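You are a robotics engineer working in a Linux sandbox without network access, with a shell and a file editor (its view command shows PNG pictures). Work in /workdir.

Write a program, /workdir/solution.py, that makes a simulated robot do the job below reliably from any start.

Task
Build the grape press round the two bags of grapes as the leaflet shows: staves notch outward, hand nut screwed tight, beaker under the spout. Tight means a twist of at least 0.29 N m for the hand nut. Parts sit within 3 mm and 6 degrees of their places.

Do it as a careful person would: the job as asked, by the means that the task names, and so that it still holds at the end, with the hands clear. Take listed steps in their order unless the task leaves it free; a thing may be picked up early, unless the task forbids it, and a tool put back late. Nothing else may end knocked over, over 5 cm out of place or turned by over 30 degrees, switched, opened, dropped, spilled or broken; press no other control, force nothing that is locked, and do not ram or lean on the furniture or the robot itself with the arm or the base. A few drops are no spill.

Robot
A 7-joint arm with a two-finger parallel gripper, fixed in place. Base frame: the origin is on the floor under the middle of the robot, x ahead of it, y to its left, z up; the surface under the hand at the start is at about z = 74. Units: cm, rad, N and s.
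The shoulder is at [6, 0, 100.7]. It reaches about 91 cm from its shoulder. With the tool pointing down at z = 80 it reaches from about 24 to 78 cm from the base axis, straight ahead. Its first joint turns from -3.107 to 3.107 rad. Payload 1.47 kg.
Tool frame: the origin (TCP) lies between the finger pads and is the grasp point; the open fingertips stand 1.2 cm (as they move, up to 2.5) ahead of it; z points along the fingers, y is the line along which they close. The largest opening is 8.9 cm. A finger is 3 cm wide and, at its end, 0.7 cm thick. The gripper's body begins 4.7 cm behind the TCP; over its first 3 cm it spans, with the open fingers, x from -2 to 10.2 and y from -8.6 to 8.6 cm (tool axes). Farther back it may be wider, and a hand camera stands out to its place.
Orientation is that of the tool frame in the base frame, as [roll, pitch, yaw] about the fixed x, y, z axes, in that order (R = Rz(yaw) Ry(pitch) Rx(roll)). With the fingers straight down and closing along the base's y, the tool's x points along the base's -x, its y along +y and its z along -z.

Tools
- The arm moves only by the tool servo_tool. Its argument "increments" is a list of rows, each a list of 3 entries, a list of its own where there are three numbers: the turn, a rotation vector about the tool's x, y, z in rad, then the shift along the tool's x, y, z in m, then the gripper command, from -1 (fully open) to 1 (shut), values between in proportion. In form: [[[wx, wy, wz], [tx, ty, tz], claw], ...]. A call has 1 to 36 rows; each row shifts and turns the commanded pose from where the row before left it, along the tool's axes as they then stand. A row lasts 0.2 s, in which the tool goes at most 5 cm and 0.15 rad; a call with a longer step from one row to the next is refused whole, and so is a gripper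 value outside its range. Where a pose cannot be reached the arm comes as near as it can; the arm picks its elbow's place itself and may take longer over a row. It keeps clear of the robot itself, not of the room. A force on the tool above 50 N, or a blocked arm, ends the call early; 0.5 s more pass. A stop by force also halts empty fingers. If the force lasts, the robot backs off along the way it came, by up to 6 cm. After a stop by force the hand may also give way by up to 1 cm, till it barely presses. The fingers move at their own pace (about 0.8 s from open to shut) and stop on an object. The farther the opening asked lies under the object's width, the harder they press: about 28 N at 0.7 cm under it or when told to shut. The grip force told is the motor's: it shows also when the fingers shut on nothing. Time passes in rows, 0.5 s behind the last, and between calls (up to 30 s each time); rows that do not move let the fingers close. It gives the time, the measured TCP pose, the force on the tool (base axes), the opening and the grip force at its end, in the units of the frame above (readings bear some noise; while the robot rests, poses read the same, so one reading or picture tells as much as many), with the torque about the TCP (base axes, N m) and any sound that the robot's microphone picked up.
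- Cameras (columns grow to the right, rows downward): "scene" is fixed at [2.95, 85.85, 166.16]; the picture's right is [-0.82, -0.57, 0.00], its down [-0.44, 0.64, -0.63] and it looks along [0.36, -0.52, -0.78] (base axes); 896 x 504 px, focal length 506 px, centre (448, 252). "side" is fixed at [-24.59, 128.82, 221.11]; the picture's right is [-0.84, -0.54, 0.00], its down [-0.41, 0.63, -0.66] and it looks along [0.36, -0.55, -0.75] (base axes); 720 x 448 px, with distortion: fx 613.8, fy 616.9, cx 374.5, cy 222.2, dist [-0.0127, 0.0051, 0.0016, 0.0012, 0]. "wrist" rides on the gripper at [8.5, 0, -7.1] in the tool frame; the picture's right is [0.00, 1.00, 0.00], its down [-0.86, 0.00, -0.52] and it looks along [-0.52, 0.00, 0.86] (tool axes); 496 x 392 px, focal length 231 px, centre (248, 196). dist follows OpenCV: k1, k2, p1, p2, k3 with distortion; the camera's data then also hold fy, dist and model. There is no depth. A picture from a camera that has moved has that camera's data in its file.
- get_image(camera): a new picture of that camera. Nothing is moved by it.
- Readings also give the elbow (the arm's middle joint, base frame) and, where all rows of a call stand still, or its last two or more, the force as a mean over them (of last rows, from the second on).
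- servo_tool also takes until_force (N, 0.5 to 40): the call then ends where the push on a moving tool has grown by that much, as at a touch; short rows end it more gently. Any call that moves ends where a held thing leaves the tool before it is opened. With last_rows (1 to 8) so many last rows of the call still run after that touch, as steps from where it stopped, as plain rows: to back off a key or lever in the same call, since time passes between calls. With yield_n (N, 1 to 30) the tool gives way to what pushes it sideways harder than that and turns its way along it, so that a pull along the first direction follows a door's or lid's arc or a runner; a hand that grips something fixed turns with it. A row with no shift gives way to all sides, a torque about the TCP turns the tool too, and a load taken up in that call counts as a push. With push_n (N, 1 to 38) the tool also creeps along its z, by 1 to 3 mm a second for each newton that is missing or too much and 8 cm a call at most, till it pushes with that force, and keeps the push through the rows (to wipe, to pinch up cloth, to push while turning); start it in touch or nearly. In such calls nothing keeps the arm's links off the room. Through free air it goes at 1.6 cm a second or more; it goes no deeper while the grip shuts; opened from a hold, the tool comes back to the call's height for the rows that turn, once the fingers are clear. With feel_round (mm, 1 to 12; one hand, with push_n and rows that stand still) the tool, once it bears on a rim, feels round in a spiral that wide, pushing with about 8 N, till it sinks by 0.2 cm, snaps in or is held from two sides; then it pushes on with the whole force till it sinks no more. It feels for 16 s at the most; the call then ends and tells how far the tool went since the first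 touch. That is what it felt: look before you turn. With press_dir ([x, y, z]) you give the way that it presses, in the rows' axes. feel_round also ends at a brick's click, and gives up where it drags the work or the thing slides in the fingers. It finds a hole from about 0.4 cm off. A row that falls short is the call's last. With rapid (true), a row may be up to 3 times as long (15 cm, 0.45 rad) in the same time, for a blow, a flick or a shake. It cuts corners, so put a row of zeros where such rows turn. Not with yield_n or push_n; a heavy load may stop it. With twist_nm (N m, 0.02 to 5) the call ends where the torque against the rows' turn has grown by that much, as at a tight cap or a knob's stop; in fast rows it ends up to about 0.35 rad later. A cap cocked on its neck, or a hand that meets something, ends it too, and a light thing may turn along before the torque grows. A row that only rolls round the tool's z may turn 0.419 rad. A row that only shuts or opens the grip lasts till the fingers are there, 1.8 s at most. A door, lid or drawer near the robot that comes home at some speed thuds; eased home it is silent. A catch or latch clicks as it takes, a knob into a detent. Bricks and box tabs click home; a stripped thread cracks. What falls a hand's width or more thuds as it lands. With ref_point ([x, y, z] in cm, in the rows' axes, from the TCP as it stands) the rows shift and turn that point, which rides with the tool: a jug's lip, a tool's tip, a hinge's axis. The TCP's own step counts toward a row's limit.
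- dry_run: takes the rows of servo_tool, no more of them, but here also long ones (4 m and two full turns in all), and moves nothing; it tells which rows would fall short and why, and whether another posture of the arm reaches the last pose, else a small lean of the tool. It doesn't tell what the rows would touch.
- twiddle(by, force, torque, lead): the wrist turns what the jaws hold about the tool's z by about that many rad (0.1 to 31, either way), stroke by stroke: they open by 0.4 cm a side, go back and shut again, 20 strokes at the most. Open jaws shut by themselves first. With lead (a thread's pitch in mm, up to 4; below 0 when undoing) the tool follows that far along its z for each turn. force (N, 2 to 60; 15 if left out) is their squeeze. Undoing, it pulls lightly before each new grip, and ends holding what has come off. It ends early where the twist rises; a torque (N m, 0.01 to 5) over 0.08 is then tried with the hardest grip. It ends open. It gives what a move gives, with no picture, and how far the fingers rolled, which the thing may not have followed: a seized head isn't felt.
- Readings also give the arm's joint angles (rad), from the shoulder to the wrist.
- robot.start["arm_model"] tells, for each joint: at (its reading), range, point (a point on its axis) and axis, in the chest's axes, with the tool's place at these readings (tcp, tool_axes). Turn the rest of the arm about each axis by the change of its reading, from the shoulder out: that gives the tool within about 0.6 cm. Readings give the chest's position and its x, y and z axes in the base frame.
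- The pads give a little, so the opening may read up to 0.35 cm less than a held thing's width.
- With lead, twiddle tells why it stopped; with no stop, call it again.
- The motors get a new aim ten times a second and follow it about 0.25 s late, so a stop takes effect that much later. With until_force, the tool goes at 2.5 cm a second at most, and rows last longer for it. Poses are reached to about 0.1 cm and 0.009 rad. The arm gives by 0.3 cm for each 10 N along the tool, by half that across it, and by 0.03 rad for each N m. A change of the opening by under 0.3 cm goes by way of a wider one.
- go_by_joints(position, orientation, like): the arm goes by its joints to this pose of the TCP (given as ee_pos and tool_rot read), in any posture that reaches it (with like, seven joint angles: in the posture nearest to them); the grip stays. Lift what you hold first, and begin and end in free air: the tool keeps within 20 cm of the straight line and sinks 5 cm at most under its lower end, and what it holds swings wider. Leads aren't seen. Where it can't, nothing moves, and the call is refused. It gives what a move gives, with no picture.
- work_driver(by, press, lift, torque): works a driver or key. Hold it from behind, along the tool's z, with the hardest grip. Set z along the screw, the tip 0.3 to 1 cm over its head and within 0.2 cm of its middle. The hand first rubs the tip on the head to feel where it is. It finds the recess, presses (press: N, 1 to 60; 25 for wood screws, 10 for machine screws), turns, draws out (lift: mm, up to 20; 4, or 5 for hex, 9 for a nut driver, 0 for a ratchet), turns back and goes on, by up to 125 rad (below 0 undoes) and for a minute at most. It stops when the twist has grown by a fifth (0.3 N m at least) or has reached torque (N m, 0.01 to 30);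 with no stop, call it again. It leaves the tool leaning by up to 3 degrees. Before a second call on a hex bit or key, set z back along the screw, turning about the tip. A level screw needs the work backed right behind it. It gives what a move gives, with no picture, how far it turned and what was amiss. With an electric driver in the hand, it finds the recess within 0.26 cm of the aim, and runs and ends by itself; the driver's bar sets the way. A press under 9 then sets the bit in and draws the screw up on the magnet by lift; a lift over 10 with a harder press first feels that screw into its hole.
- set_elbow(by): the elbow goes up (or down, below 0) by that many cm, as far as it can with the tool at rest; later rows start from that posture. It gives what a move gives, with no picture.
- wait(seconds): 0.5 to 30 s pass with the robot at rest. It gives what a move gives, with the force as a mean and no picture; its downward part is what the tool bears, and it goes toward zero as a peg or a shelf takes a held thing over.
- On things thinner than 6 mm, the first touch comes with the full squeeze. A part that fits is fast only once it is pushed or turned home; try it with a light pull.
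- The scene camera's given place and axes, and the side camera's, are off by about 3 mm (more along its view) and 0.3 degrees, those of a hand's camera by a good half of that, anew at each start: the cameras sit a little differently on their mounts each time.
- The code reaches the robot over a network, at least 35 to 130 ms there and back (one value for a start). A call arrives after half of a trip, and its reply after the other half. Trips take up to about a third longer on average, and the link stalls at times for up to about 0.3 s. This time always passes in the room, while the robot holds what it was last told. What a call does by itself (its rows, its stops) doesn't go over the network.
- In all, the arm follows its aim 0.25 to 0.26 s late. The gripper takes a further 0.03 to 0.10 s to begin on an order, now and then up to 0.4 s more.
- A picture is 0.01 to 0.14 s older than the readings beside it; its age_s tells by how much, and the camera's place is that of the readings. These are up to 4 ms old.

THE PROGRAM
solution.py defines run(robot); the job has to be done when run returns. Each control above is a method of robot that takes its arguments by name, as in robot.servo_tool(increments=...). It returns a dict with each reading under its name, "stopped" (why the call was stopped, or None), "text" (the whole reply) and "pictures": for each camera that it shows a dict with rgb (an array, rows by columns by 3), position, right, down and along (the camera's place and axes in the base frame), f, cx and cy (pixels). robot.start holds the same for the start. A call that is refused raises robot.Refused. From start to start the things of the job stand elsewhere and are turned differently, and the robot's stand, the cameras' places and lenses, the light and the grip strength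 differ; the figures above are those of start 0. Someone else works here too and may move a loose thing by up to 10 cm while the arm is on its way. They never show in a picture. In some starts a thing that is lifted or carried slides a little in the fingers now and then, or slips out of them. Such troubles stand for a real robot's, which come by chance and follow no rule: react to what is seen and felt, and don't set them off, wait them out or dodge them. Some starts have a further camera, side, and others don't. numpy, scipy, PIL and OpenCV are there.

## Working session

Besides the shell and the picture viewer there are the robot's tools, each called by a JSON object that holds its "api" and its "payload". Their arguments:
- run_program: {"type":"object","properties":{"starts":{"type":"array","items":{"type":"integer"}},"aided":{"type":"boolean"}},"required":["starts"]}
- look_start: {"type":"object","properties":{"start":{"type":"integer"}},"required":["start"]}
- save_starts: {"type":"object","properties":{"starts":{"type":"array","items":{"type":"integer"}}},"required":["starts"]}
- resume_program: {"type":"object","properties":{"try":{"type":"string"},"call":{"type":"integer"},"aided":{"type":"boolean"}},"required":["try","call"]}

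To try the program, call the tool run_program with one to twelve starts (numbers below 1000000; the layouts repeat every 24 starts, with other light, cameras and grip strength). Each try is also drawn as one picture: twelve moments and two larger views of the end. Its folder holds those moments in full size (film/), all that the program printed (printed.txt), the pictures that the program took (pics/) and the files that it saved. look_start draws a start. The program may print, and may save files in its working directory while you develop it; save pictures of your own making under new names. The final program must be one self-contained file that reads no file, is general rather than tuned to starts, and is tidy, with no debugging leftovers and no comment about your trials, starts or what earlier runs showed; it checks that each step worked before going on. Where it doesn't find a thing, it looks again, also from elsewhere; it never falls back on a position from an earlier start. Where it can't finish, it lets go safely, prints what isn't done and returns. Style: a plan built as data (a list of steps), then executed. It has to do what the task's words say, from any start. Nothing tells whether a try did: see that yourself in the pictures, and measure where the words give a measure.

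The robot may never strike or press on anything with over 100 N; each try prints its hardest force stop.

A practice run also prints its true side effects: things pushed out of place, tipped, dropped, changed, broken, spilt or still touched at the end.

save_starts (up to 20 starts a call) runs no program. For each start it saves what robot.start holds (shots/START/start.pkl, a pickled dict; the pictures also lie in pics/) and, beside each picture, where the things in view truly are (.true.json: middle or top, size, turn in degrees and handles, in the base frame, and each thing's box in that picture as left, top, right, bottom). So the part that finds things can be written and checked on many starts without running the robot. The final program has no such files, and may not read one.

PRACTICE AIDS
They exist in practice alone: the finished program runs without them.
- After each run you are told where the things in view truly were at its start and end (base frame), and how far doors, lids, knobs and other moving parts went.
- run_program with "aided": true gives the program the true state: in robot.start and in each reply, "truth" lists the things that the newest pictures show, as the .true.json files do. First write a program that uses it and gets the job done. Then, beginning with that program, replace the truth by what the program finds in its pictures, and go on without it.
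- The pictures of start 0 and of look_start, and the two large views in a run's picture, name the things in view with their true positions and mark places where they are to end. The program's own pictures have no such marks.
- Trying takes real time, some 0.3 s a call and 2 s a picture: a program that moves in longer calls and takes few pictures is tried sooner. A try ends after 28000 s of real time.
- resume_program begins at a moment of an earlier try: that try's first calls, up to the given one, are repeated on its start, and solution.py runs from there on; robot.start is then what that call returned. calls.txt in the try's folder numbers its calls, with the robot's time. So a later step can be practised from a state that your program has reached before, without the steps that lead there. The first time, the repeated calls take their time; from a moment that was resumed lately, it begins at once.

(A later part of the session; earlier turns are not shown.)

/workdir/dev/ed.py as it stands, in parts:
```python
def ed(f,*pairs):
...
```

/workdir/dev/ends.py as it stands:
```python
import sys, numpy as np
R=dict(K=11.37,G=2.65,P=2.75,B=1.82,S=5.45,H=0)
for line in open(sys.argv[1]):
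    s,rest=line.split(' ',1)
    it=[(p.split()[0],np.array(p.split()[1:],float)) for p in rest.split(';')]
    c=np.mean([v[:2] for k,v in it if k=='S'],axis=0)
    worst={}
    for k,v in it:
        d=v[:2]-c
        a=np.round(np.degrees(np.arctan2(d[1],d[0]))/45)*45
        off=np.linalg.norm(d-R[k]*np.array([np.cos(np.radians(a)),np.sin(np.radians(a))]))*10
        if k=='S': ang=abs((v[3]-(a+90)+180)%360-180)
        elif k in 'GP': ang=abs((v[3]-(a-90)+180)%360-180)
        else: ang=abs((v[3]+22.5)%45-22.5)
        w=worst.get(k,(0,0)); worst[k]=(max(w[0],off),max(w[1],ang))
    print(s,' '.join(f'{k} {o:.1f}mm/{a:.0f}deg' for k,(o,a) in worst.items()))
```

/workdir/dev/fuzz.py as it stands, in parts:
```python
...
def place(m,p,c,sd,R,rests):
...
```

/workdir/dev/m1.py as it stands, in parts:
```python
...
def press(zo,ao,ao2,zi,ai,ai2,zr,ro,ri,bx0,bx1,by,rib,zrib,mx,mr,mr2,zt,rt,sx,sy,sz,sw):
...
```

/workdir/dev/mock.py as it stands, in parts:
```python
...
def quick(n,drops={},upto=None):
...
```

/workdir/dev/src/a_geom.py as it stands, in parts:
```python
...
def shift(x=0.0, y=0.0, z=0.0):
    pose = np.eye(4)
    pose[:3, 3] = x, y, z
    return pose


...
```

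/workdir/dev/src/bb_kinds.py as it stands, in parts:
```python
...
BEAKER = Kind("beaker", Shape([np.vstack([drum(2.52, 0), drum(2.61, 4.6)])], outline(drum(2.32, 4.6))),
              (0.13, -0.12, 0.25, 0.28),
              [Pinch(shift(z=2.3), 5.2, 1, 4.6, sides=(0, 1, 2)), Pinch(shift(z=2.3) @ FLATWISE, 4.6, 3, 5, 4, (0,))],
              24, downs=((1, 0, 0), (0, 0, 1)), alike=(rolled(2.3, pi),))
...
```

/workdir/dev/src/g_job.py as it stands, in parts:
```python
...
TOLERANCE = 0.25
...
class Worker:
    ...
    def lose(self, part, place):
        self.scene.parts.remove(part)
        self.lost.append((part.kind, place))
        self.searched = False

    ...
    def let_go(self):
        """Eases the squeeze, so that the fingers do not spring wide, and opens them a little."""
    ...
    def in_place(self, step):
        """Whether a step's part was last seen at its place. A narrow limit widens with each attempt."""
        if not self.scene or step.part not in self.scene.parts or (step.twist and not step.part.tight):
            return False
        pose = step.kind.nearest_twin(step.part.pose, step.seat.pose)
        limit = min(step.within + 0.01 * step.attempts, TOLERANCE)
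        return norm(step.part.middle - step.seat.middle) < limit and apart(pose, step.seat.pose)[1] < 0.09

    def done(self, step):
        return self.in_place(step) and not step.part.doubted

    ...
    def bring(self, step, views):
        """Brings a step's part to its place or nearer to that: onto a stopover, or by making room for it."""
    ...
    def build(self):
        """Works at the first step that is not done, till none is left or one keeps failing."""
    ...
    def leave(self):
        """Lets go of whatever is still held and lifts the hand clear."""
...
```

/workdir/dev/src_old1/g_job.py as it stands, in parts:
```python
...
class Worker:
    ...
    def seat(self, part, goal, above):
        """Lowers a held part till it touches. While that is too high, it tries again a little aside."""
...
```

```bash
cd /workdir/dev; cat mock.py; cat fz.sh; cat fuzz.py | head -120; cat mk.sh
```

```text
# kinematic mock of the robot; vision replaced by truth after the survey
from lib import *
import traceback
F=pickle.load(open('fix.pkl','rb'))
class Mock:
    class Refused(Exception): pass
    def __init__(s,n,drops={}):
        s.start=start(n%24);s.d=survey(n);s.arm=Arm(s);s.pose=s.arm.pose;s.j=s.arm.joints;s.o=8.9;s.held=None;s.n=0;s.drops=dict(drops)
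        s.sc=Scene(s.d['press'])
        for k,sh in (('rack',RACK),('tray',TRAY),('leaf',LEAFLET)): s.sc.fixtures[sh]=Body(sh,F[n][k])
        s.sc.parts=[Part(KINDS[k],p) for k,p in pickle.load(open(f'/tmp/parts{n}.pkl','rb'))]
    def rep(s,st=None):
        s.n+=1
        return {'ee_pos':s.pose[:3,3],'tool_rot':Rotation.from_matrix(s.pose[:3,:3]).as_euler('xyz'),'joint angles':s.j,'opening':s.o,'ft_force':[0,0,0],'stopped':st}
    def set(s,p):
        s.pose=p
        if s.held: s.held.pose=p@s.rel
    def go_by_joints(s,position,orientation,like):
        p=shift(*position);p[:3,:3]=Rotation.from_euler('xyz',orientation).as_matrix();s.set(p);s.j=np.array(like)
        if s.held and s.held.kind.name in s.drops:
            s.held.pose=s.drops.pop(s.held.kind.name)(s);s.held=None;s.o=0;return s.rep('the held thing left the tool')
        return s.rep()
    def release(s):
        p=s.held;s.held=None
        if p.kind is STAVE and p.lowest>TABLE+7: p.pose=shift(z=TABLE+FLOOR-p.lowest)@p.pose
        if p.lowest<TABLE+4:
            flat=p.pose[:3,:3]@p.kind.nearest_down(p.pose);m=p.middle;ax=np.cross(flat,[0,0,-1])
            p.pose=shift(*m)@turn(*unit(ax)*np.arccos(min(1,-flat[2])))@shift(*-m)@p.pose
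            p.pose=shift(z=s.sc.ground(m[None])[0]-p.lowest)@p.pose
    def servo_tool(s,increments,until_force=None,push_n=None,press_dir=None):
        st=None
        if push_n:
            h=Body(hand_shape(0.0),s.pose);s.dr=getattr(s,'dr',None) or min(s.sc.parts,key=lambda p:gap(h,[p]))
        else: s.dr=None
        for w,t,c in increments:
            o=(1-c)/2*s.arm.widest;new=s.pose@shift(*np.array(t)*100)@turn(*w)
            if push_n:
                p=s.dr;p.pose=shift(*(new-s.pose)[:2,3])@p.pose;p.pose=shift(z=s.sc.ground(moved(p.pose,p.shape.core[:40])).max()-p.lowest)@p.pose
            if o<.01 and s.o<.01 and not s.held: s.set(new);continue
            if s.held and until_force and norm(t)<.0016 and new[2,3]<s.pose[2,3]-.05 and len(increments)>4:
                b=Body(s.held.shape,new@s.rel);gs=[s.sc.press@x.place for x in PLAN if x.kind is s.held.kind]
                gs=[g for g in gs if norm((moved(g,b.shape.middle)-b.middle)[:2])<.5]
                z=gs[0][2,3]+(1.05 if s.held.kind is NUT else 0) if gs else s.sc.ground(b.middle[None])[0]
                if b.lowest<z: s.set(shift(z=z-b.lowest)@new);st='touch';break
            s.set(new)
            if s.held and o>s.o+.1: s.release()
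            if not s.held:
                if o<.01:
                    for p in s.sc.parts:
                        g=np.array(list(product(np.linspace(-1.5,1.5,13),np.arange(-s.o/2,s.o/2,.04),np.linspace(-3.5,0,15))));
                        for _ in range(2):
                            pts=g+[0,0,fingertip(o)];i=p.shape.distance(moved(inv(p.pose)@s.pose,pts))<0 if norm(p.middle-s.pose[:3,3])<12 else np.zeros(1,bool)
                            if i.any(): o=np.ptp(pts[i,1]);o=5.2 if p.kind is NUT and o>4 else o;s.held=p;s.rel=inv(s.pose)@p.pose
                        if s.held: break
                s.o=o
        s.j=s.arm.solve(s.pose)[0][0]
        return s.rep(st)
    def twiddle(s,by,**k):
        if by>0: s.set(shift(z=-1.05)@s.pose);s.held=None;s.o+=.8;return s.rep('the twist at the wrist rose to the torque asked for')
        s.set(shift(z=1.05)@s.pose);return s.rep()
M=[None];real={k:getattr(Scene,k) for k in ('settle','trust','stirred')};rsl=Worker.spot_lost
def near(kind,pose):
    c=[p for p in M[0].sc.parts if p.kind is kind and norm(p.middle-moved(pose,kind.shape.middle))<1.5]
    return (kind.nearest_twin(c[0].pose,pose),.7) if c else (pose,.1)
class FV:
    def __init__(s,w): s.eye=(w.arm.pose@w.mount)[:3,3]
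def spot(w,views,place=None):
    for p in M[0].sc.parts:
        ks=[k for k,_ in w.lost]
        if p.kind in ks and all(norm(p.middle-q.middle)>.5 for q in w.scene.parts): w.scene.parts.append(Part(p.kind,p.pose));del w.lost[ks.index(p.kind)]
def held(w,part):
    if M[0].held: part.pose=part.kind.nearest_twin(M[0].rel,part.pose)
    return .7
Scene.settle=lambda s,kind,pose,*a:near(kind,pose);Scene.trust=lambda s,kind,pose,*a:near(kind,pose)[1];Scene.stirred=lambda *a:False
import lib;lib.evidence=lambda *a:0;lib.likeness=lambda s,p,v,b:np.zeros(len(p)) if isinstance(v[0],FV) else likeness(s,p,v,b)
Scene.learn_pattern=lambda *a:0;Scene.pattern_match=lambda *a:0;Worker.spot_lost=spot;Worker.see_held=held
Worker.snap=lambda w:M[0].d['V'].pop(0) if M[0].d['V'] else FV(w)
def quick(n,drops={},upto=None):
    m=M[0]=Mock(n,drops);m.d['V']=[];w=Worker(m,[copy(x) for x in PLAN]);w.scene=Scene(m.sc.press);w.scene.fixtures=m.sc.fixtures
    used=[];seats(w)
    for st in w.plan:
        if st.title==upto or upto is None: break
        p=[p for p in m.sc.parts if p.kind is st.kind and p not in used][0];p.pose=m.sc.press@st.place;used.append(p)
    w.scene.parts=[Part(p.kind,p.pose) for p in m.sc.parts]
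    for st,p in zip(w.plan,used): st.part=w.scene.parts[m.sc.parts.index(p)]
    return m,w
if __name__=='__main__':
  for n in map(int,sys.argv[1:]):
    t=time.time();M[0]=Mock(n);print('start',n)
    try: run(M[0])
    except Exception: print(traceback.format_exc())
    print(n,'calls',M[0].n,'cpu',round(time.time()-t),flush=True)
# sh fz.sh seed seed ... (two at a time)
export OMP_NUM_THREADS=1 OPENBLAS_NUM_THREADS=1
echo "$@" | tr ' ' '\n' | xargs -P2 -I{} sh -c 'timeout 400 python fuzz.py {} $(({}+1)) 2>&1 || echo {} TIMEOUT' | cut -c1-500
from mock import *
import os
np.set_printoptions(precision=1,suppress=True,linewidth=200)
def place(m,p,c,sd,R,rests):
    if os.environ.get('NEAR') and sd<=5:
        sp=m.sc.spots();sp=sp[moved(inv(m.sc.press),sp)[:,1]>-20];c=sp[norm((sp-m.arm.shoulder)[:,:2],axis=1).argmin()]
    for _ in range(300):
        xy=c[:2]+R.normal(0,sd,2);q=Part(p.kind,shift(*xy,TABLE)@turn(z=R.uniform(0,7))@rests[R.integers(len(rests))])
        g=m.sc.ground(moved(q.pose,q.shape.corners));l=moved(inv(m.sc.press),q.middle)
        if np.mean(g==g.max())<.7 or l[1]<-22 or not -48<l[0]<62: continue
        q.pose=shift(z=g.max()-TABLE)@q.pose
        if m.sc.clearance(q.shifted((0,0,.2)),m.sc.bodies(p))>0.05 and buried(q.kind,q.pose[None],m.sc.bodies(p))[0]==0:
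            NOTE.append(f'{p.kind.name}@{l}up{(inv(m.sc.press)@q.pose)[2,:3]}');return q.pose
    return place(m,p,c,sd*1.5,R,rests)
for seed in range(int(sys.argv[1]),int(sys.argv[2]),int(sys.argv[3]) if len(sys.argv)>3 else 1):
    n=24+seed%24;R=np.random.default_rng(seed);NOTE=[];t=time.time();np.random.seed(seed)
    def dropper(m):
        p=m.held;u=R.choice([0,R.uniform(0,1)]);r=p.kind.rests
        if p.kind is STAVE: r=r[1:3]
        if os.environ.get('BAG'): r=r[1:]
        if p.kind in (BLOCK,DISC): r=r[:-1]
        return place(m,p,p.middle*(1-u)+m.sc.press[:3,3]*u,4,R,r)
    names=[k for k in KINDS if k!='plate']
    m,w=quick(n,{k:dropper for k in (['bag'] if os.environ.get('BAG') else R.choice(names,4,replace=False))})
    if os.environ.get('BAG'):
        del w.plan[3:];pk=w.pick;w.pick=lambda p,*a:(NOTE.append('DRAGno pick '+p.kind.name),pk(p,*a))
    for p in R.choice([p for p in m.sc.parts if p.kind is not STAVE],2,replace=False):
        i=m.sc.parts.index(p);p.pose=place(m,p,p.middle,5,R,p.kind.rests[:1]);w.scene.parts[i].pose=p.pose
    NOTE.append('|')
    import io,contextlib,collections
    dr=Worker.drag;w.drag=lambda p:(NOTE.append('DRAG '+p.kind.name),dr(w,p))
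    o=io.StringIO()
    if os.environ.get('V'):
        B=inv(m.sc.press)
        def tr(name,f):
            g=getattr(w,name)
            def h(*a,**k): print(round(time.time()-t),name,f(*a),file=sys.stderr);return g(*a,**k)
            setattr(w,name,h)
        import lib
        def rt(arm,scene,goal,load,route=route):
            r=route(arm,scene,goal,load)
            if not r and os.environ['V']=='2':
                np.set_printoptions(precision=2)
                nm={id(b):n for b,n in zip(scene.fixtures.values(),'PRTL')}
                for h in (0,2,4,8,12,18):
                    T=shift(z=h)@arm.pose;bs=laden(arm,T,load)+arm.links(arm.solve(T)[0][0])
                    print('NOROUTE',h,[(i,nm.get(id(x)) or x.kind.name,round(float(gap(b,[x],2)),2)) for i,b in enumerate(bs) for x in scene.bodies() if gap(b,[x],2)<2],[round(float(scene.clearance(b,[],2)),1) for b in bs],file=sys.stderr)
                print('J',arm.joints,arm.pose[:3,3],'goal',goal[:3,3],arm.solve(goal),[round(float(scene.clearance(b,scene.bodies(),2)),1) for b in laden(arm,goal,load)+arm.links(arm.solve(goal)[0][0])],file=sys.stderr)
                for h in (0,4,8,12,19,30): print(h,[arm.solve(p)[0] for p in raised(arm,arm.pose,load,CRUISE+h)],[arm.solve(p)[0] for p in raised(arm,goal,load,CRUISE+h)],file=sys.stderr)
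                os._exit(0)
            return r
        lib.route=rt
        tr('seize',lambda p,s,g,v:(p.kind.name,s.widths[g],s.grips[g][:3,1:].T.round(2).tolist(),s.hold(g)[0][:3,2],s.grip_cost[g]))
        tr('attempt',lambda s:(s.title,(B@w.arm.pose)[:3,3],o.getvalue().splitlines()[-1:]));tr('put',lambda p,s,*a:(p.kind.name,w.width,moved(B,s.middle),-s.pose[2,:3]));tr('drag',lambda p:moved(B,p.middle));tr('bring',lambda s,v:(moved(B,s.part.middle),-s.part.pose[2,:3]))
    with contextlib.redirect_stdout(o):
        try: w.build();w.leave()
        except Exception: print(traceback.format_exc())
    un=[s.title for s in w.plan if not w.done(s)]
    print(seed,n,'FAIL '+un[0] if un else 'ok',m.n,'cpu',round(time.time()-t),'MB',__import__('resource').getrusage(0).ru_maxrss//1024,*[f'{a}x{b}' if b>1 else a for a,b in collections.Counter(NOTE).items() if un or 'DRAG' in a],dict(collections.Counter(l for l in o.getvalue().splitlines() if 'slipped' not in l)) or '',flush=True)
cd /workdir/dev; cat src/*.py $@ > ../solution.py; python -c "compile(open('../solution.py').read(),'s','exec')"
```

```bash
cd /workdir/dev; cat src/e_arm.py; sed -n 108,161p src/bb_kinds.py; sed -n 1,40p src/a_geom.py
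```

```text
# ---------------------------------------------------------------- the arm

MAST = np.array([-10, 17])


def clear_of_mast(joints, poses):
    """Which postures keep elbow, arm and hand off the robot's own mast, also on the way from one to another."""
    return ((joints[:, 1] > -0.85 - 0.2 * np.minimum(joints[:, 0], 0)) & (joints[:, 0] < 1.95)
            & (norm(poses[:, :2, 3] - MAST, axis=1) > 24))


class Trouble(Exception):
    """A step did not work out."""


class Arm:
    """The robot's readings, its kinematics and its plain moves.

    `aim` is the commanded pose. After a stop it is `adrift`: known only roughly.
    `snags` are the joint angles just beyond where the arm was held up.
    """

    def __init__(self, robot):
        self.robot = robot
        model = robot.start["arm_model"]
        chest = shift(*robot.start["chest position"])
        chest[:3, :3] = np.transpose(robot.start["chest axes"])
        self.rest, self.limits = np.array(model["at"]), np.array(model["range"])
        self.pivots = moved(chest, model["point"])
        self.axes = unit(np.array(model["axis"]) @ chest[:3, :3].T)
        self.rest_pose = shift(*moved(chest, model["tcp"]))
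        self.rest_pose[:3, :3] = Rotation.from_matrix(
            chest[:3, :3] @ np.transpose(model["tool_axes"])).as_matrix()
        self.shoulder = self.pivots[1]
        self.note(robot.start)
        self.aim = self.before = self.pose
        self.adrift, self.snags = False, []
        self.widest = max(self.opening, 8.8)
        self.claw = -1.0

    def note(self, reply):
        self.pose = shift(*reply["ee_pos"])
        self.pose[:3, :3] = Rotation.from_euler("xyz", reply["tool_rot"]).as_matrix()
        self.joints = np.array(reply["joint angles"])
        self.opening = reply["opening"]
        return reply

    def hand(self, pose=None, opening=None):
        opening = self.opening if opening is None else opening
        return Body(hand_shape(round(opening, 1)), self.pose if pose is None else pose)

    def forward(self, joints):
        """The tool poses for rows of joint angles, with each joint's pivot and axis."""
        chain, pivots, axes = np.tile(np.eye(4), (len(joints), 1, 1)), [], []
        for pivot, axis, angles in zip(self.pivots, self.axes, (joints - self.rest).T):
            pivots.append(chain[:, :3, :3] @ pivot + chain[:, :3, 3])
            axes.append(chain[:, :3, :3] @ axis)
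            link = np.tile(np.eye(4), (len(joints), 1, 1))
            link[:, :3, :3] = Rotation.from_rotvec(np.outer(angles, axis)).as_matrix()
            link[:, :3, 3] = pivot - link[:, :3, :3] @ pivot
            chain = chain @ link
        return chain @ self.rest_pose, np.stack(pivots, axis=1), np.stack(axes, axis=1)

    def solve(self, poses):
        """The joint angles of tool poses with the elbow up, and which poses are in easy reach."""
        poses = np.reshape(poses, (-1, 4, 4))
        joints = np.tile([0, 0.2, 0, 1.9, 0, 1.0, 0], (len(poses), 1))
        joints[:, 0] = bearing((poses[:, :3, 3] - 25 * poses[:, :3, 2] - self.shoulder).T)
        joints[:, 6] = wrap(joints[:, 0] - bearing(poses[:, :3, 1].T) - pi / 2)
        busy = np.arange(len(poses))
        for _ in range(16):
            reached, pivots, axes = self.forward(joints[busy])
            twist = Rotation.from_matrix(poses[busy, :3, :3] @ reached[:, :3, :3].swapaxes(1, 2))
            error = np.c_[(poses[busy, :3, 3] - reached[:, :3, 3]) / 30, twist.as_rotvec()]
            rows = np.dstack([np.cross(axes, reached[:, None, :3, 3] - pivots) / 30, axes])
            rows[:, 2] = 0
            step = np.linalg.solve(rows @ rows.swapaxes(1, 2) + 1e-3 * np.eye(7), rows @ error[..., None])[..., 0]
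            joints[busy] += step / np.maximum(1, np.abs(step).max(axis=1, keepdims=True) / 0.5)
            busy = busy[np.abs(error).max(axis=1) > 1e-3]
            if not len(busy):
                break
        joints = wrap(joints - [0, 0, 0, 1.5, 0, 0, 0]) + [0, 0, 0, 1.5, 0, 0, 0]
        spare = np.array([0.1, 0.1, 0.1, 0.02, 0.1, 0.1, 0.06])
        easy = ((joints > self.limits[:, 0] + spare) & (joints < self.limits[:, 1] - spare)).all(axis=1)
        easy &= (joints[:, 3] > 0.62) & (joints[:, 5] > 0.15) & (np.abs(joints[:, 4]) < 1.9)
        easy[busy] = False
        return joints, easy & clear_of_mast(joints, poses)

    def stretch(self, poses):
        """About how far the wrist is from the shoulder, and how far the last joint is turned."""
        flange = poses[..., :3, 3] - 24.7 * poses[..., :3, 2] - self.shoulder
        x, y, z = np.moveaxis(np.einsum("...i,...ij->...j", flange, poses[..., :3, :3]), -1, 0)
        return np.hypot(np.hypot(x, y) - 7.6, z), np.abs(np.arctan2(y, x))

    def links(self, joints):
        """Balls along the forearm and the wrist."""
        elbow, wrist, flange = self.forward(joints[None])[1][0, [3, 4, 6]]
        return [Body(BALL, shift(*point)) for point in (*np.linspace(elbow, wrist, 6), (wrist + flange) / 2)]

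    def call(self, tool, **arguments):
        """Runs one of the robot's controls. Gives why it was stopped, if it was."""
        self.before = self.pose
        try:
            return self.note(getattr(self.robot, tool)(**arguments))["stopped"]
        except self.robot.Refused as refusal:
            raise Trouble(f"the robot refused: {refusal}") from refusal

    def jump(self, pose):
        """Goes to a pose by the joints or, if the robot finds no such way, along it in straight pieces."""
        joints = self.solve(pose)[0][0]
        try:
            stopped = self.call("go_by_joints", position=pose[:3, 3].tolist(), like=joints.tolist(),
                                orientation=Rotation.from_matrix(pose[:3, :3]).as_euler("xyz").tolist())
        except Trouble:
            path = np.linspace(self.joints, joints, int(np.abs(joints - self.joints).max() / 0.3) + 2)[1:]
            return next(filter(None, map(self.glide, [*self.forward(path)[0][:-1], pose])), None)
        if stopped and ("blocked" in stopped or "its limit" in stopped):
            self.snags.append(self.joints + 0.15 * unit(joints - self.joints))
        self.aim, self.adrift = self.pose if stopped else pose, bool(stopped)
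        return stopped

    def glide(self, pose, step=2.0, **options):
        """Goes straight to a pose in steps of that many cm."""
        six = unscrew(inv(self.aim) @ pose)
        count = min(36, int(max(norm(six[:3]) / step, norm(six[3:]) / min(0.12, 0.1 * step))) + 1)
        rows = [[(six[3:] / count).tolist(),
                 (six[:3] @ turn(*six[3:] * i / count)[:3, :3] / count / 100).tolist(), self.claw]
                for i in range(count)]
        stopped = self.call("servo_tool", increments=rows, **options)
        if stopped:
            gone, scale = unscrew(inv(self.aim) @ self.pose), np.repeat([1, 100], 3)
            pose = self.aim @ screw(six * np.clip(gone * scale @ six / (six * scale @ six + 1e-9), 0, 1))
            self.adrift = True
        elif self.adrift:
            pose = shift(*0.4 * (self.pose - pose)[:3, 3]) @ pose
        self.aim = pose if apart(self.pose, pose)[0] < 0.6 else self.pose
        return stopped

    def twiddle(self, **arguments):
        stopped = self.call("twiddle", **arguments)
        self.aim = self.pose
        return stopped

    def grip(self, opening):
        self.claw = float(np.clip(1 - 2 * opening / self.widest, -1, 1))
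        return self.call("servo_tool", increments=[[[0, 0, 0], [0, 0, 0], self.claw]] * 3)
                patch = face[touched]
                lever = abs(patch[:, 0].mean() - weight[0]) / norm(patch.std(axis=0))
                cost = pinch.cost + 1.5 / area + 0.1 * lever + 0.4 * abs(x[touched].mean())
                for side in (0, pi):
                    yield frame @ tips @ shift(z=-fingertip(pinch.width - 0.3)) @ turn(z=side), pinch.width, cost


GREY, WOOD = (0.1, -0.08, 0.2, 0.2), (0.38, -0.53, 0.22, 0.25)
ENDWISE, FLATWISE = turn(z=pi / 2), turn(x=pi / 2)
# A bag has the same shape on either end. Only its mottling tells which one is up.
BAG_ENDS = np.array([np.eye(4), rolled(2.9, y=pi)])
BEAKER = Kind("beaker", Shape([np.vstack([drum(2.52, 0), drum(2.61, 4.6)])], outline(drum(2.32, 4.6))),
              (0.13, -0.12, 0.25, 0.28),
              [Pinch(shift(z=2.3), 5.2, 1, 4.6, sides=(0, 1, 2)), Pinch(shift(z=2.3) @ FLATWISE, 4.6, 3, 5, 4, (0,))],
              24, downs=((1, 0, 0), (0, 0, 1)), alike=(rolled(2.3, pi),))
BAG = Kind("bag", bag_shape(), (0.36, 0.05, 0.33, 0.19),
           [Pinch(shift(z=2.9), 3.8, 3.2, 5), Pinch(shift(0, -0.3, 2.9) @ FLATWISE, 5.8, 5, 2.8),
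            Pinch(shift(0, -1.2, 2.9) @ ENDWISE, 8.6, 1.2, 3, 1, (1,), (1.2,)),
            *(Pinch(end @ shift(0, -2.575, 2.9) @ turn(z=1.27) @ shift(0.98, 0.21), 8.55, 2, 3, 1, (3,), (2.85,))
              for end in BAG_ENDS)],
           downs=((0, -1, 0), (0, 1, 0), (0, 0, 1)), alike=tuple(rolled(2.9, k * pi / 2) for k in (1, 2, 3)))
STAVE = Kind("stave", stave_shape(), WOOD,
             [Pinch(shift(z=3.6), 0.9, 3.4, 7.2, sides=(0,)), Pinch(shift(0, 0.15, 8.15), 0.6, 3.4, 1.5, 2, (0, 1, 3)),
              Pinch(shift(z=4.6) @ ENDWISE, 3.4, 0.9, 9.2, 2), Pinch(shift(z=3.6), 0.9, 3.4, 7.2, 3, (1, 2, 3))],
             downs=((0, 1, 0), (0, -1, 0), (1, 0, 0), (-1, 0, 0)),
             alike=(turn(z=pi), *(rolled(z, *spin) for z in (3.6, 4.6) for spin in pi * np.eye(2))))
HOOP = Kind("hoop", hoop_shape(), GREY,
            [Pinch(shift(7.2, 0, 0.8), 1.12, 2.4, 1.6, sides=(0, 1)),
             *(Pinch(turn(z=k * pi / 4) @ shift(0, 5.86, 0.8), 0.28, 3, 1.6, sides=(0,)) for k in (-1, 0, 1)),
             *(Pinch(turn(z=k * pi / 4) @ shift(0, -5, 0.8) @ FLATWISE, 1.6, 1, 2, 5, (0,)) for k in (-1, 0, 1)),
             Pinch(shift(7.2, 0, 0.8) @ FLATWISE, 1.6, 2.4, 1.12, 4, (1,))], 2, True)
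PLATE = Kind("half plate", Shape([level(segment(4.85, 0.66, 12) - [0, 2.6], 0, 1.2),
                                  box(-3.08, 3.08, -0.6, 0.6, 1.2, 2.6)]), WOOD,
             [Pinch(shift(z=1.9), 1.2, 6.16, 1.4, sides=(0, 1, 3)),
              Pinch(shift(z=1.9) @ ENDWISE, 6.16, 1.2, 1.4, sides=(0, 1, 3)),
              Pinch(shift(0, 0.155, 0.6), 4.19, 3, 1.2, 1.5), Pinch(shift(z=1.3) @ FLATWISE, 2.6, 6.16, 1.2, 3),
              Pinch(shift(0, -1.27, 0.6) @ FLATWISE, 1.2, 7, 1.34, 3, (0,)),
              Pinch(shift(0, 1.4, 0.6) @ FLATWISE, 1.2, 3, 1.6, 3, (2,))],
             downs=((0, -1, 0), (0, 1.4, 1.65), (0, -1.4, 1.34), (0, 0, 1)))
BLOCK = Kind("block", Shape([box(-3.9, 3.9, -1, 1, 0, 2.2)]), (0.2, -0.39, 0.2, 0.22),
             [Pinch(shift(z=1.1), 2, 7.8, 2.2, sides=(0, 1)), Pinch(shift(z=1.1) @ ENDWISE, 7.8, 2, 2.2, sides=(0, 1)),
              Pinch(shift(z=1.1) @ FLATWISE, 2.2, 7.8, 2, sides=(0, 1))],
             2, True, ((0, 1, 0), (1, 0, 0)), (rolled(1.1, pi / 2),))
DISC = Kind("disc", ring_shape(2.78, 0.68, 1.2), GREY,
            [Pinch(shift(z=0.6), 5.56, 1, 1.2, sides=(0, 1)), Pinch(shift(z=0.6) @ FLATWISE, 1.2, 1, 5.5, 3, (0,))],
            24, True, ((1, 0, 0),))
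WASHER = Kind("washer", ring_shape(1.5, 0.67, 0.6), (0.3, -0.9, 0.27, 0.42),
              [Pinch(shift(z=0.3), 3, 1, 0.6, sides=(0, 1)), Pinch(shift(z=0.3) @ FLATWISE, 0.6, 1, 3, 3, (0,))],
              24, True)
NUT = Kind("hand nut", nut_shape(), (1.25, -0.14, 0.7, 0.3),
           [*(Pinch(shift(z=1.8) @ turn(z=k * pi / 12), 5.4, 1.5, 1.4, sides=(0, 1, 2)) for k in range(4)),
            Pinch(shift(z=1.3) @ FLATWISE, 2.6, 1, 2.6, 3, (0,))],
           6, downs=((0, 0, 1), (0, 0.6, -0.8), (0.6, 0, -0.8), (1, 0, 0), (0, 1, 0)),
           alike=(rolled(1.3, pi), rolled(1.8, pi)))
"""Builds the grape press round the two bags of grapes, in the order of the leaflet.

Every part has a small solid model. Its pose is found by laying the model's edges over
pictures from the hand camera: before it is gripped, while it is held and after it is placed.
Units are cm, rad, N and s; a pose is a 4 x 4 matrix in the robot's base frame.
"""
from copy import copy
from dataclasses import dataclass
from functools import cache, cached_property
from itertools import islice, product, takewhile

import cv2
import numpy as np
from numpy import pi
from numpy.linalg import inv, norm
from scipy.sparse.csgraph import dijkstra
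from scipy.spatial import ConvexHull, KDTree
from scipy.spatial.distance import pdist, squareform
from scipy.spatial.transform import Rotation

# ---------------------------------------------------------------- poses and solids

SIGHTS = np.array([[np.cos(up) * np.cos(a), np.cos(up) * np.sin(a), np.sin(up)]
                   for up in np.radians(np.arange(-80, 81, 20))
                   for a in np.linspace(0, 2 * pi, round(4 + 14 * np.cos(up)), endpoint=False) + 0.1])


def shift(x=0.0, y=0.0, z=0.0):
    pose = np.eye(4)
    pose[:3, 3] = x, y, z
    return pose


def turn(x=0.0, y=0.0, z=0.0):
    """The pose of a rotation vector."""
    pose = np.eye(4)
    pose[:3, :3] = cv2.Rodrigues(np.array([x, y, z], float))[0]
    return pose
```

```bash
cd /workdir; ls runs | grep 041; ls runs/041_start192/pics | tail -8; grep -h "examine beaker: \[11\.[0-9]* -\?0\." runs/0[34]*/printed.txt | awk '{gsub(/\[/,"",$3); dx=$3-11.35; dy=$4; print sqrt(dx*dx+dy*dy)}' | sort -n | awk '{a[NR]=$1} END{print NR, a[int(NR/2)], a[int(NR*.9)], a[NR-1], a[NR]}'; cd dev; python ends.py ends041.txt | tail -30
```

```text
041_start192
041_start193
041_start194
041_start198
041_start201
041_start203
041_start204
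041_start205
041_start208
041_start209
041_start211
041_start214
727_wrist.json
727_wrist.png
729_wrist.json
729_wrist.png
741_wrist.json
741_wrist.png
743_wrist.json
743_wrist.png
32 0.0761577 0.116619 0.144222 0.19105
192 K 0.7mm/0deg G 1.7mm/2deg P 1.7mm/1deg B 1.2mm/0deg S 0.7mm/0deg H 0.4mm/0deg
193 K 0.9mm/0deg G 1.5mm/1deg P 1.3mm/0deg B 1.4mm/0deg S 0.9mm/0deg H 0.6mm/0deg
194 K 1.2mm/0deg G 0.8mm/1deg P 1.6mm/0deg B 1.6mm/0deg S 0.5mm/0deg H 0.6mm/0deg
198 K 1.2mm/0deg G 1.5mm/1deg P 1.1mm/1deg B 1.6mm/0deg S 0.7mm/0deg H 0.5mm/0deg
201 K 1.4mm/0deg G 1.8mm/3deg P 1.5mm/0deg B 0.9mm/0deg S 0.5mm/0deg H 0.7mm/0deg
203 K 0.1mm/0deg G 1.1mm/2deg P 1.0mm/0deg B 1.8mm/0deg S 0.5mm/0deg H 0.8mm/0deg
204 K 0.6mm/0deg G 1.1mm/2deg P 0.8mm/0deg B 2.3mm/0deg S 0.8mm/0deg H 0.8mm/0deg
205 K 0.6mm/0deg G 2.3mm/1deg P 0.8mm/0deg B 2.0mm/1deg S 0.7mm/0deg H 0.8mm/0deg
208 K 1.5mm/0deg G 1.1mm/1deg P 1.0mm/0deg B 1.0mm/0deg S 0.4mm/0deg H 0.7mm/0deg
209 K 0.7mm/0deg G 1.7mm/2deg P 2.4mm/0deg B 1.2mm/0deg S 0.9mm/0deg H 0.4mm/0deg
211 K 1.1mm/0deg G 0.8mm/2deg P 1.5mm/1deg B 1.4mm/0deg S 0.6mm/0deg H 0.6mm/0deg
214 K 1.3mm/0deg G 0.6mm/3deg P 0.8mm/0deg B 1.1mm/0deg S 0.8mm/0deg H 0.7mm/0deg
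```

```bash
cd /workdir; python -c "
from PIL import Image
a=[Image.open('runs/041_start192/pics/'+n) for n in ('741_wrist.png','743_wrist.png')]
import glob
f=Image.open(sorted(glob.glob('runs/041_start192/film/*'))[-1]);print(f.size)
W=Image.new('RGB',(992,392+560));W.paste(a[0],(0,0));W.paste(a[1],(496,0));W.paste(f.resize((992,int(992*f.size[1]/f.size[0]))),(0,392));W.save('v/e.png')"
```

```text
(640, 400)
```

View /workdir/v/e.png

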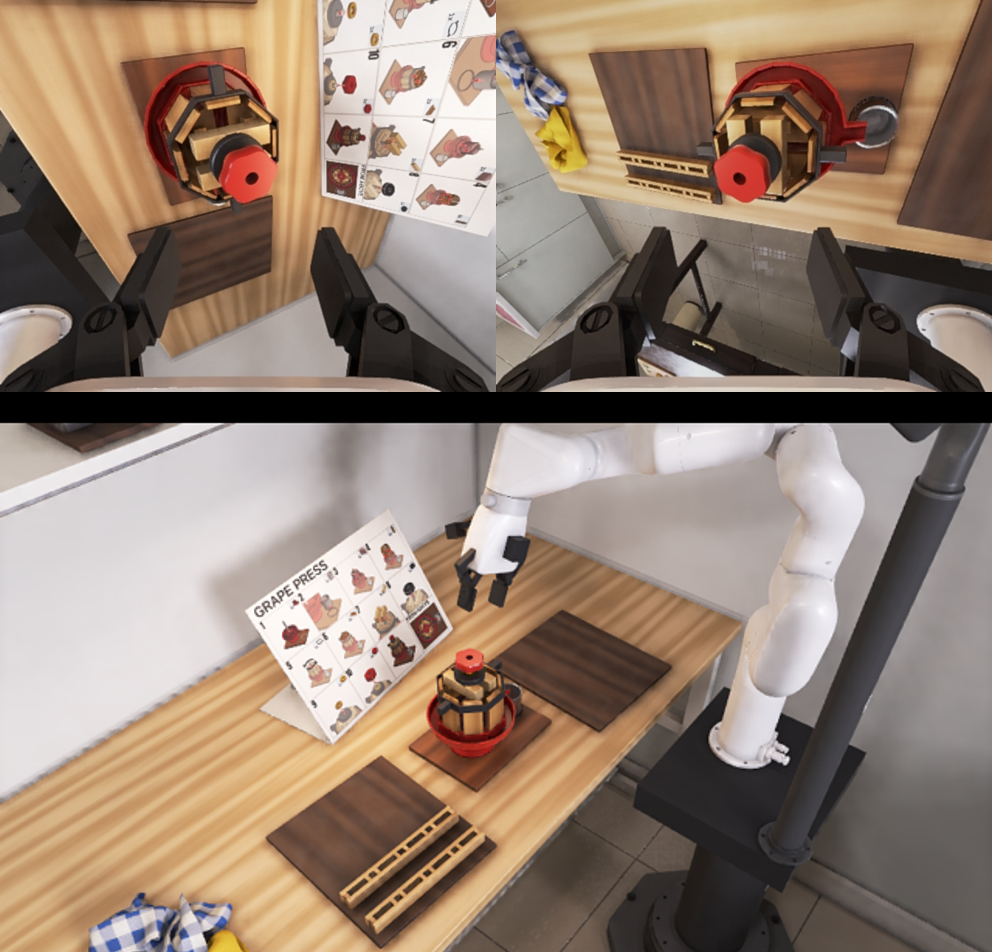

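```bash
cd /workdir/dev; cp -r src src_old11; cat ed.py; python - <<'E'
from ed import ed
ed('g_job',
'''    It is set anew unless it is seen `within` some distance of its place.
''','''    It is set anew unless it is seen `within` some distance of its place. If it stands `exposed`, it is looked at
    again after another part has fallen.
''',
'''    within: float = TOLERANCE
''','''    within: float = TOLERANCE
    exposed: bool = False
''',
'''    attempts: int = 0
''','''    attempts: int = 0
    searches: int = 0
''',
'''((2.6, 0, 8), (2.6, 0, 0.75), (0, 0, 0.75))),
''','''((2.6, 0, 8), (2.6, 0, 0.75), (0, 0, 0.75)),
         exposed=True),
''',
'''self.lost, self.searched, self.swing = [], True, 0
''','''self.lost, self.searched, self.fallen, self.swing = [], True, False, 0
''',
'''            self.lose(self.let_go(), place)
''','''            self.lose(self.let_go(), place)
            self.fallen = True
''',
'''self.searched, step.attempts = False, step.attempts + 5
''','''self.searched, step.searches = False, step.searches + 1
''',
'''        if not self.in_place(step):
            self.bring(step, views)
''','''        if not self.in_place(step):
            self.bring(step, views)
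        elif self.fallen:
            self.fallen = False
            for earlier in self.plan[:self.plan.index(step)]:
                earlier.part.doubted |= earlier.exposed
''',
'''if step.attempts > 22:''','''if step.attempts > 22 or step.searches > 3:''')
E
sh mk.sh; cat lib.py | head -30
cat > t53.py <<'E'
# the beaker is bumped while the press is (nearly) built: can it be set anew?
from mock import *
import io,contextlib
for n in map(int,sys.argv[1:]):
  for upto in ('stave 5','hand nut'):
    t=time.time();m,w=quick(n,{},upto);R=np.random.default_rng(n)
    p=[p for p in m.sc.parts if p.kind is BEAKER][0];a=R.uniform(-2,2);p.pose=shift(*(m.sc.press[:3,:3]@[.5*np.cos(a),.5*np.sin(a),0]))@p.pose
    w.fallen=True
    del w.plan[[s.title for s in w.plan].index(upto)+1:]
    o=io.StringIO()
    with contextlib.redirect_stdout(o): w.build();w.leave()
    print(n,upto,[s.title for s in w.plan if not w.done(s)],w.plan[0].attempts,round(norm(p.middle-w.plan[0].seat.middle),2),m.n,round(time.time()-t),o.getvalue()[:200].splitlines(),flush=True)
E
export OMP_NUM_THREADS=1 OPENBLAS_NUM_THREADS=1; ls /tmp/parts* | wc -l; (timeout 500 python t53.py $(seq 24 35) > /tmp/a.txt 2>&1 &  timeout 500 python t53.py $(seq 36 47) > /tmp/b.txt 2>&1; wait); cat /tmp/a.txt /tmp/b.txt
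```

```text
def ed(f,*pairs):
    p='/workdir/dev/src/'+f+'.py' if '.' not in f else '/workdir/dev/'+f;s=open(p).read()
    for a,b in zip(pairs[::2],pairs[1::2]):
        if isinstance(a,tuple):
            i=s.index(a[0]);j=s.index(a[1],i+1) if a[1] else len(s);s=s[:i]+b+s[j:]
        else:
            assert s.count(a)==1,(s.count(a),a);s=s.replace(a,b)
    open(p,'w').write(s)
from u import *
import time,sys
for _f in sorted(glob.glob('/workdir/dev/src/*.py')): exec(compile(open(_f).read(),_f,'exec'))
def draw(v,bodies,c=None,half=80,sc=4,col=(0,255,0),others=()):
    if half:
        c=v.project(moved(bodies[0][1],bodies[0][0].middle) if c is None else c); x0,y0=np.round(c-half).astype(int); size=(int(2*half*sc),)*2
    else: x0=y0=0; size=tuple(np.int32(v.size*sc))
    M=np.float32([[sc,0,-x0*sc],[0,sc,-y0*sc]]); im=cv2.warpAffine(v.rgb[:,:,::-1],M,size,flags=cv2.INTER_CUBIC)
    for s,T in bodies:
        for p in v.project(moved(T,s.points[v.visible(s,T,others)])): cv2.circle(im,tuple(np.int32((p-[x0,y0])*sc*16)),16 if sc>2 else 8,col,-1,cv2.LINE_AA,4)
    return im
def survey(s):
    d=pickle.load(open(glob.glob(f'/workdir/runs/00[89]_start{s}/survey.pkl')[0],'rb'))
    d['V']=[View(p,T@d['mount'],Body(hand_shape(round(o,1)),T)) for p,T,o in d['log']]
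    d['S']=View(d['scene'],camera_pose(d['scene']))
    return d
KINDS={k.name:k for k in (BEAKER,BAG,STAVE,HOOP,PLATE,BLOCK,DISC,WASHER,NUT)}
KINDS['plate']=PLATE
NAME={'juice beaker':'beaker','bag of grapes':'bag','half round plate':'half plate','press block':'block','basket stave':'stave','basket hoop':'hoop'}
def truepose(t):
    k=KINDS[NAME[t['name']]];return k,shift(*t['centre'])@turn(z=np.radians(t['yaw']))@shift(*-k.shape.middle)
def label(im,s): cv2.putText(im,str(s),(2,14),0,.45,(255,255,0)); return im
def rundir(r): return sorted(glob.glob(f'/workdir/runs/*_start{r}' if isinstance(r,int) else f'/workdir/runs/{r}*'))[-1]
def runlog(r):
    d=pickle.load(open(rundir(r)+'/log.pkl','rb'))
    d['fixb']=[Body(PRESS,d['press'])]+[Body(s,p) for s,p in zip(FIXTURES,d['fix'])]
    return d
def vw(d,i):
    e=d['log'][i];return View(dict(rgb=cv2.imdecode(e['png'],1),f=e['f'],cx=e['c'][0],cy=e['c'][1]),e['tool']@d['mount'],Body(hand_shape(round(e['opening'],1)),e['tool']))
def show(r,idx,half=0,sc=1,n=3,out='a',plain=False):
24
24 stave 5 [] 2 0.0 42 8 []
24 hand nut [] 2 0.0 45 19 []
25 stave 5 [] 2 0.0 42 8 []
25 hand nut [] 2 0.0 44 19 []
26 stave 5 [] 2 0.0 44 5 []
26 hand nut [] 2 0.0 52 15 []
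27 stave 5 [] 2 0.0 47 7 []
27 hand nut [] 2 0.0 58 18 []
28 stave 5 [] 2 0.0 46 8 []
28 hand nut [] 2 0.0 43 17 []
29 stave 5 [] 2 0.0 43 8 []
29 hand nut [] 2 0.0 44 21 []
30 stave 5 [] 2 0.0 43 6 []
30 hand nut [] 2 0.0 44 16 []
31 stave 5 [] 2 0.0 45 7 []
31 hand nut [] 2 0.0 43 19 []
32 stave 5 [] 2 0.0 42 8 []
32 hand nut [] 2 0.0 44 19 []
33 stave 5 [] 2 0.0 42 7 []
33 hand nut [] 2 0.0 42 16 []
34 stave 5 [] 3 0.0 72 11 []
34 hand nut [] 2 0.0 44 19 []
35 stave 5 [] 2 0.0 44 5 []
35 hand nut [] 2 0.0 43 14 []
36 stave 5 [] 3 0.0 66 10 []
36 hand nut [] 2 0.0 42 20 []
37 stave 5 [] 2 0.0 45 8 []
37 hand nut [] 2 0.0 43 17 []
38 stave 5 [] 2 0.0 42 7 []
38 hand nut [] 2 0.0 42 16 []
39 stave 5 [] 2 0.0 44 5 []
39 hand nut [] 2 0.0 43 14 []
40 stave 5 [] 2 0.0 43 8 []
40 hand nut [] 2 0.0 42 19 []
41 stave 5 [] 2 0.0 46 8 []
41 hand nut [] 2 0.0 43 19 []
42 stave 5 [] 2 0.0 45 7 []
42 hand nut [] 2 0.0 43 15 []
43 stave 5 [] 2 0.0 42 7 []
43 hand nut [] 2 0.0 44 17 []
44 stave 5 [] 2 0.0 44 8 []
44 hand nut [] 2 0.0 44 19 []
45 stave 5 [] 2 0.0 68 12 []
45 hand nut [] 2 0.0 43 15 []
46 stave 5 [] 2 0.0 43 7 []
46 hand nut [] 2 0.0 52 18 []
47 stave 5 [] 2 0.0 46 7 []
47 hand nut [] 2 0.0 43 16 []
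```

```bash
cd /workdir/dev; sh mk.sh; cp ../solution.py final_candidate5.py; md5sum ../solution.py; awk 'length>120' ../solution.py | wc -l; grep -n -i "test\|debug\|pickle\|open(" ../solution.py; python -m pyflakes ../solution.py 2>&1 | head
```

```text
040b2b1e79381880bd64149786b4ba43  ../solution.py
0
1478:def way_into_open(arm, scene, part):
1501:    random, others, way, drags = np.random.default_rng(), scene.bodies(part), way_into_open(arm, scene, part), {}
python3.13: No module named pyflakes
```

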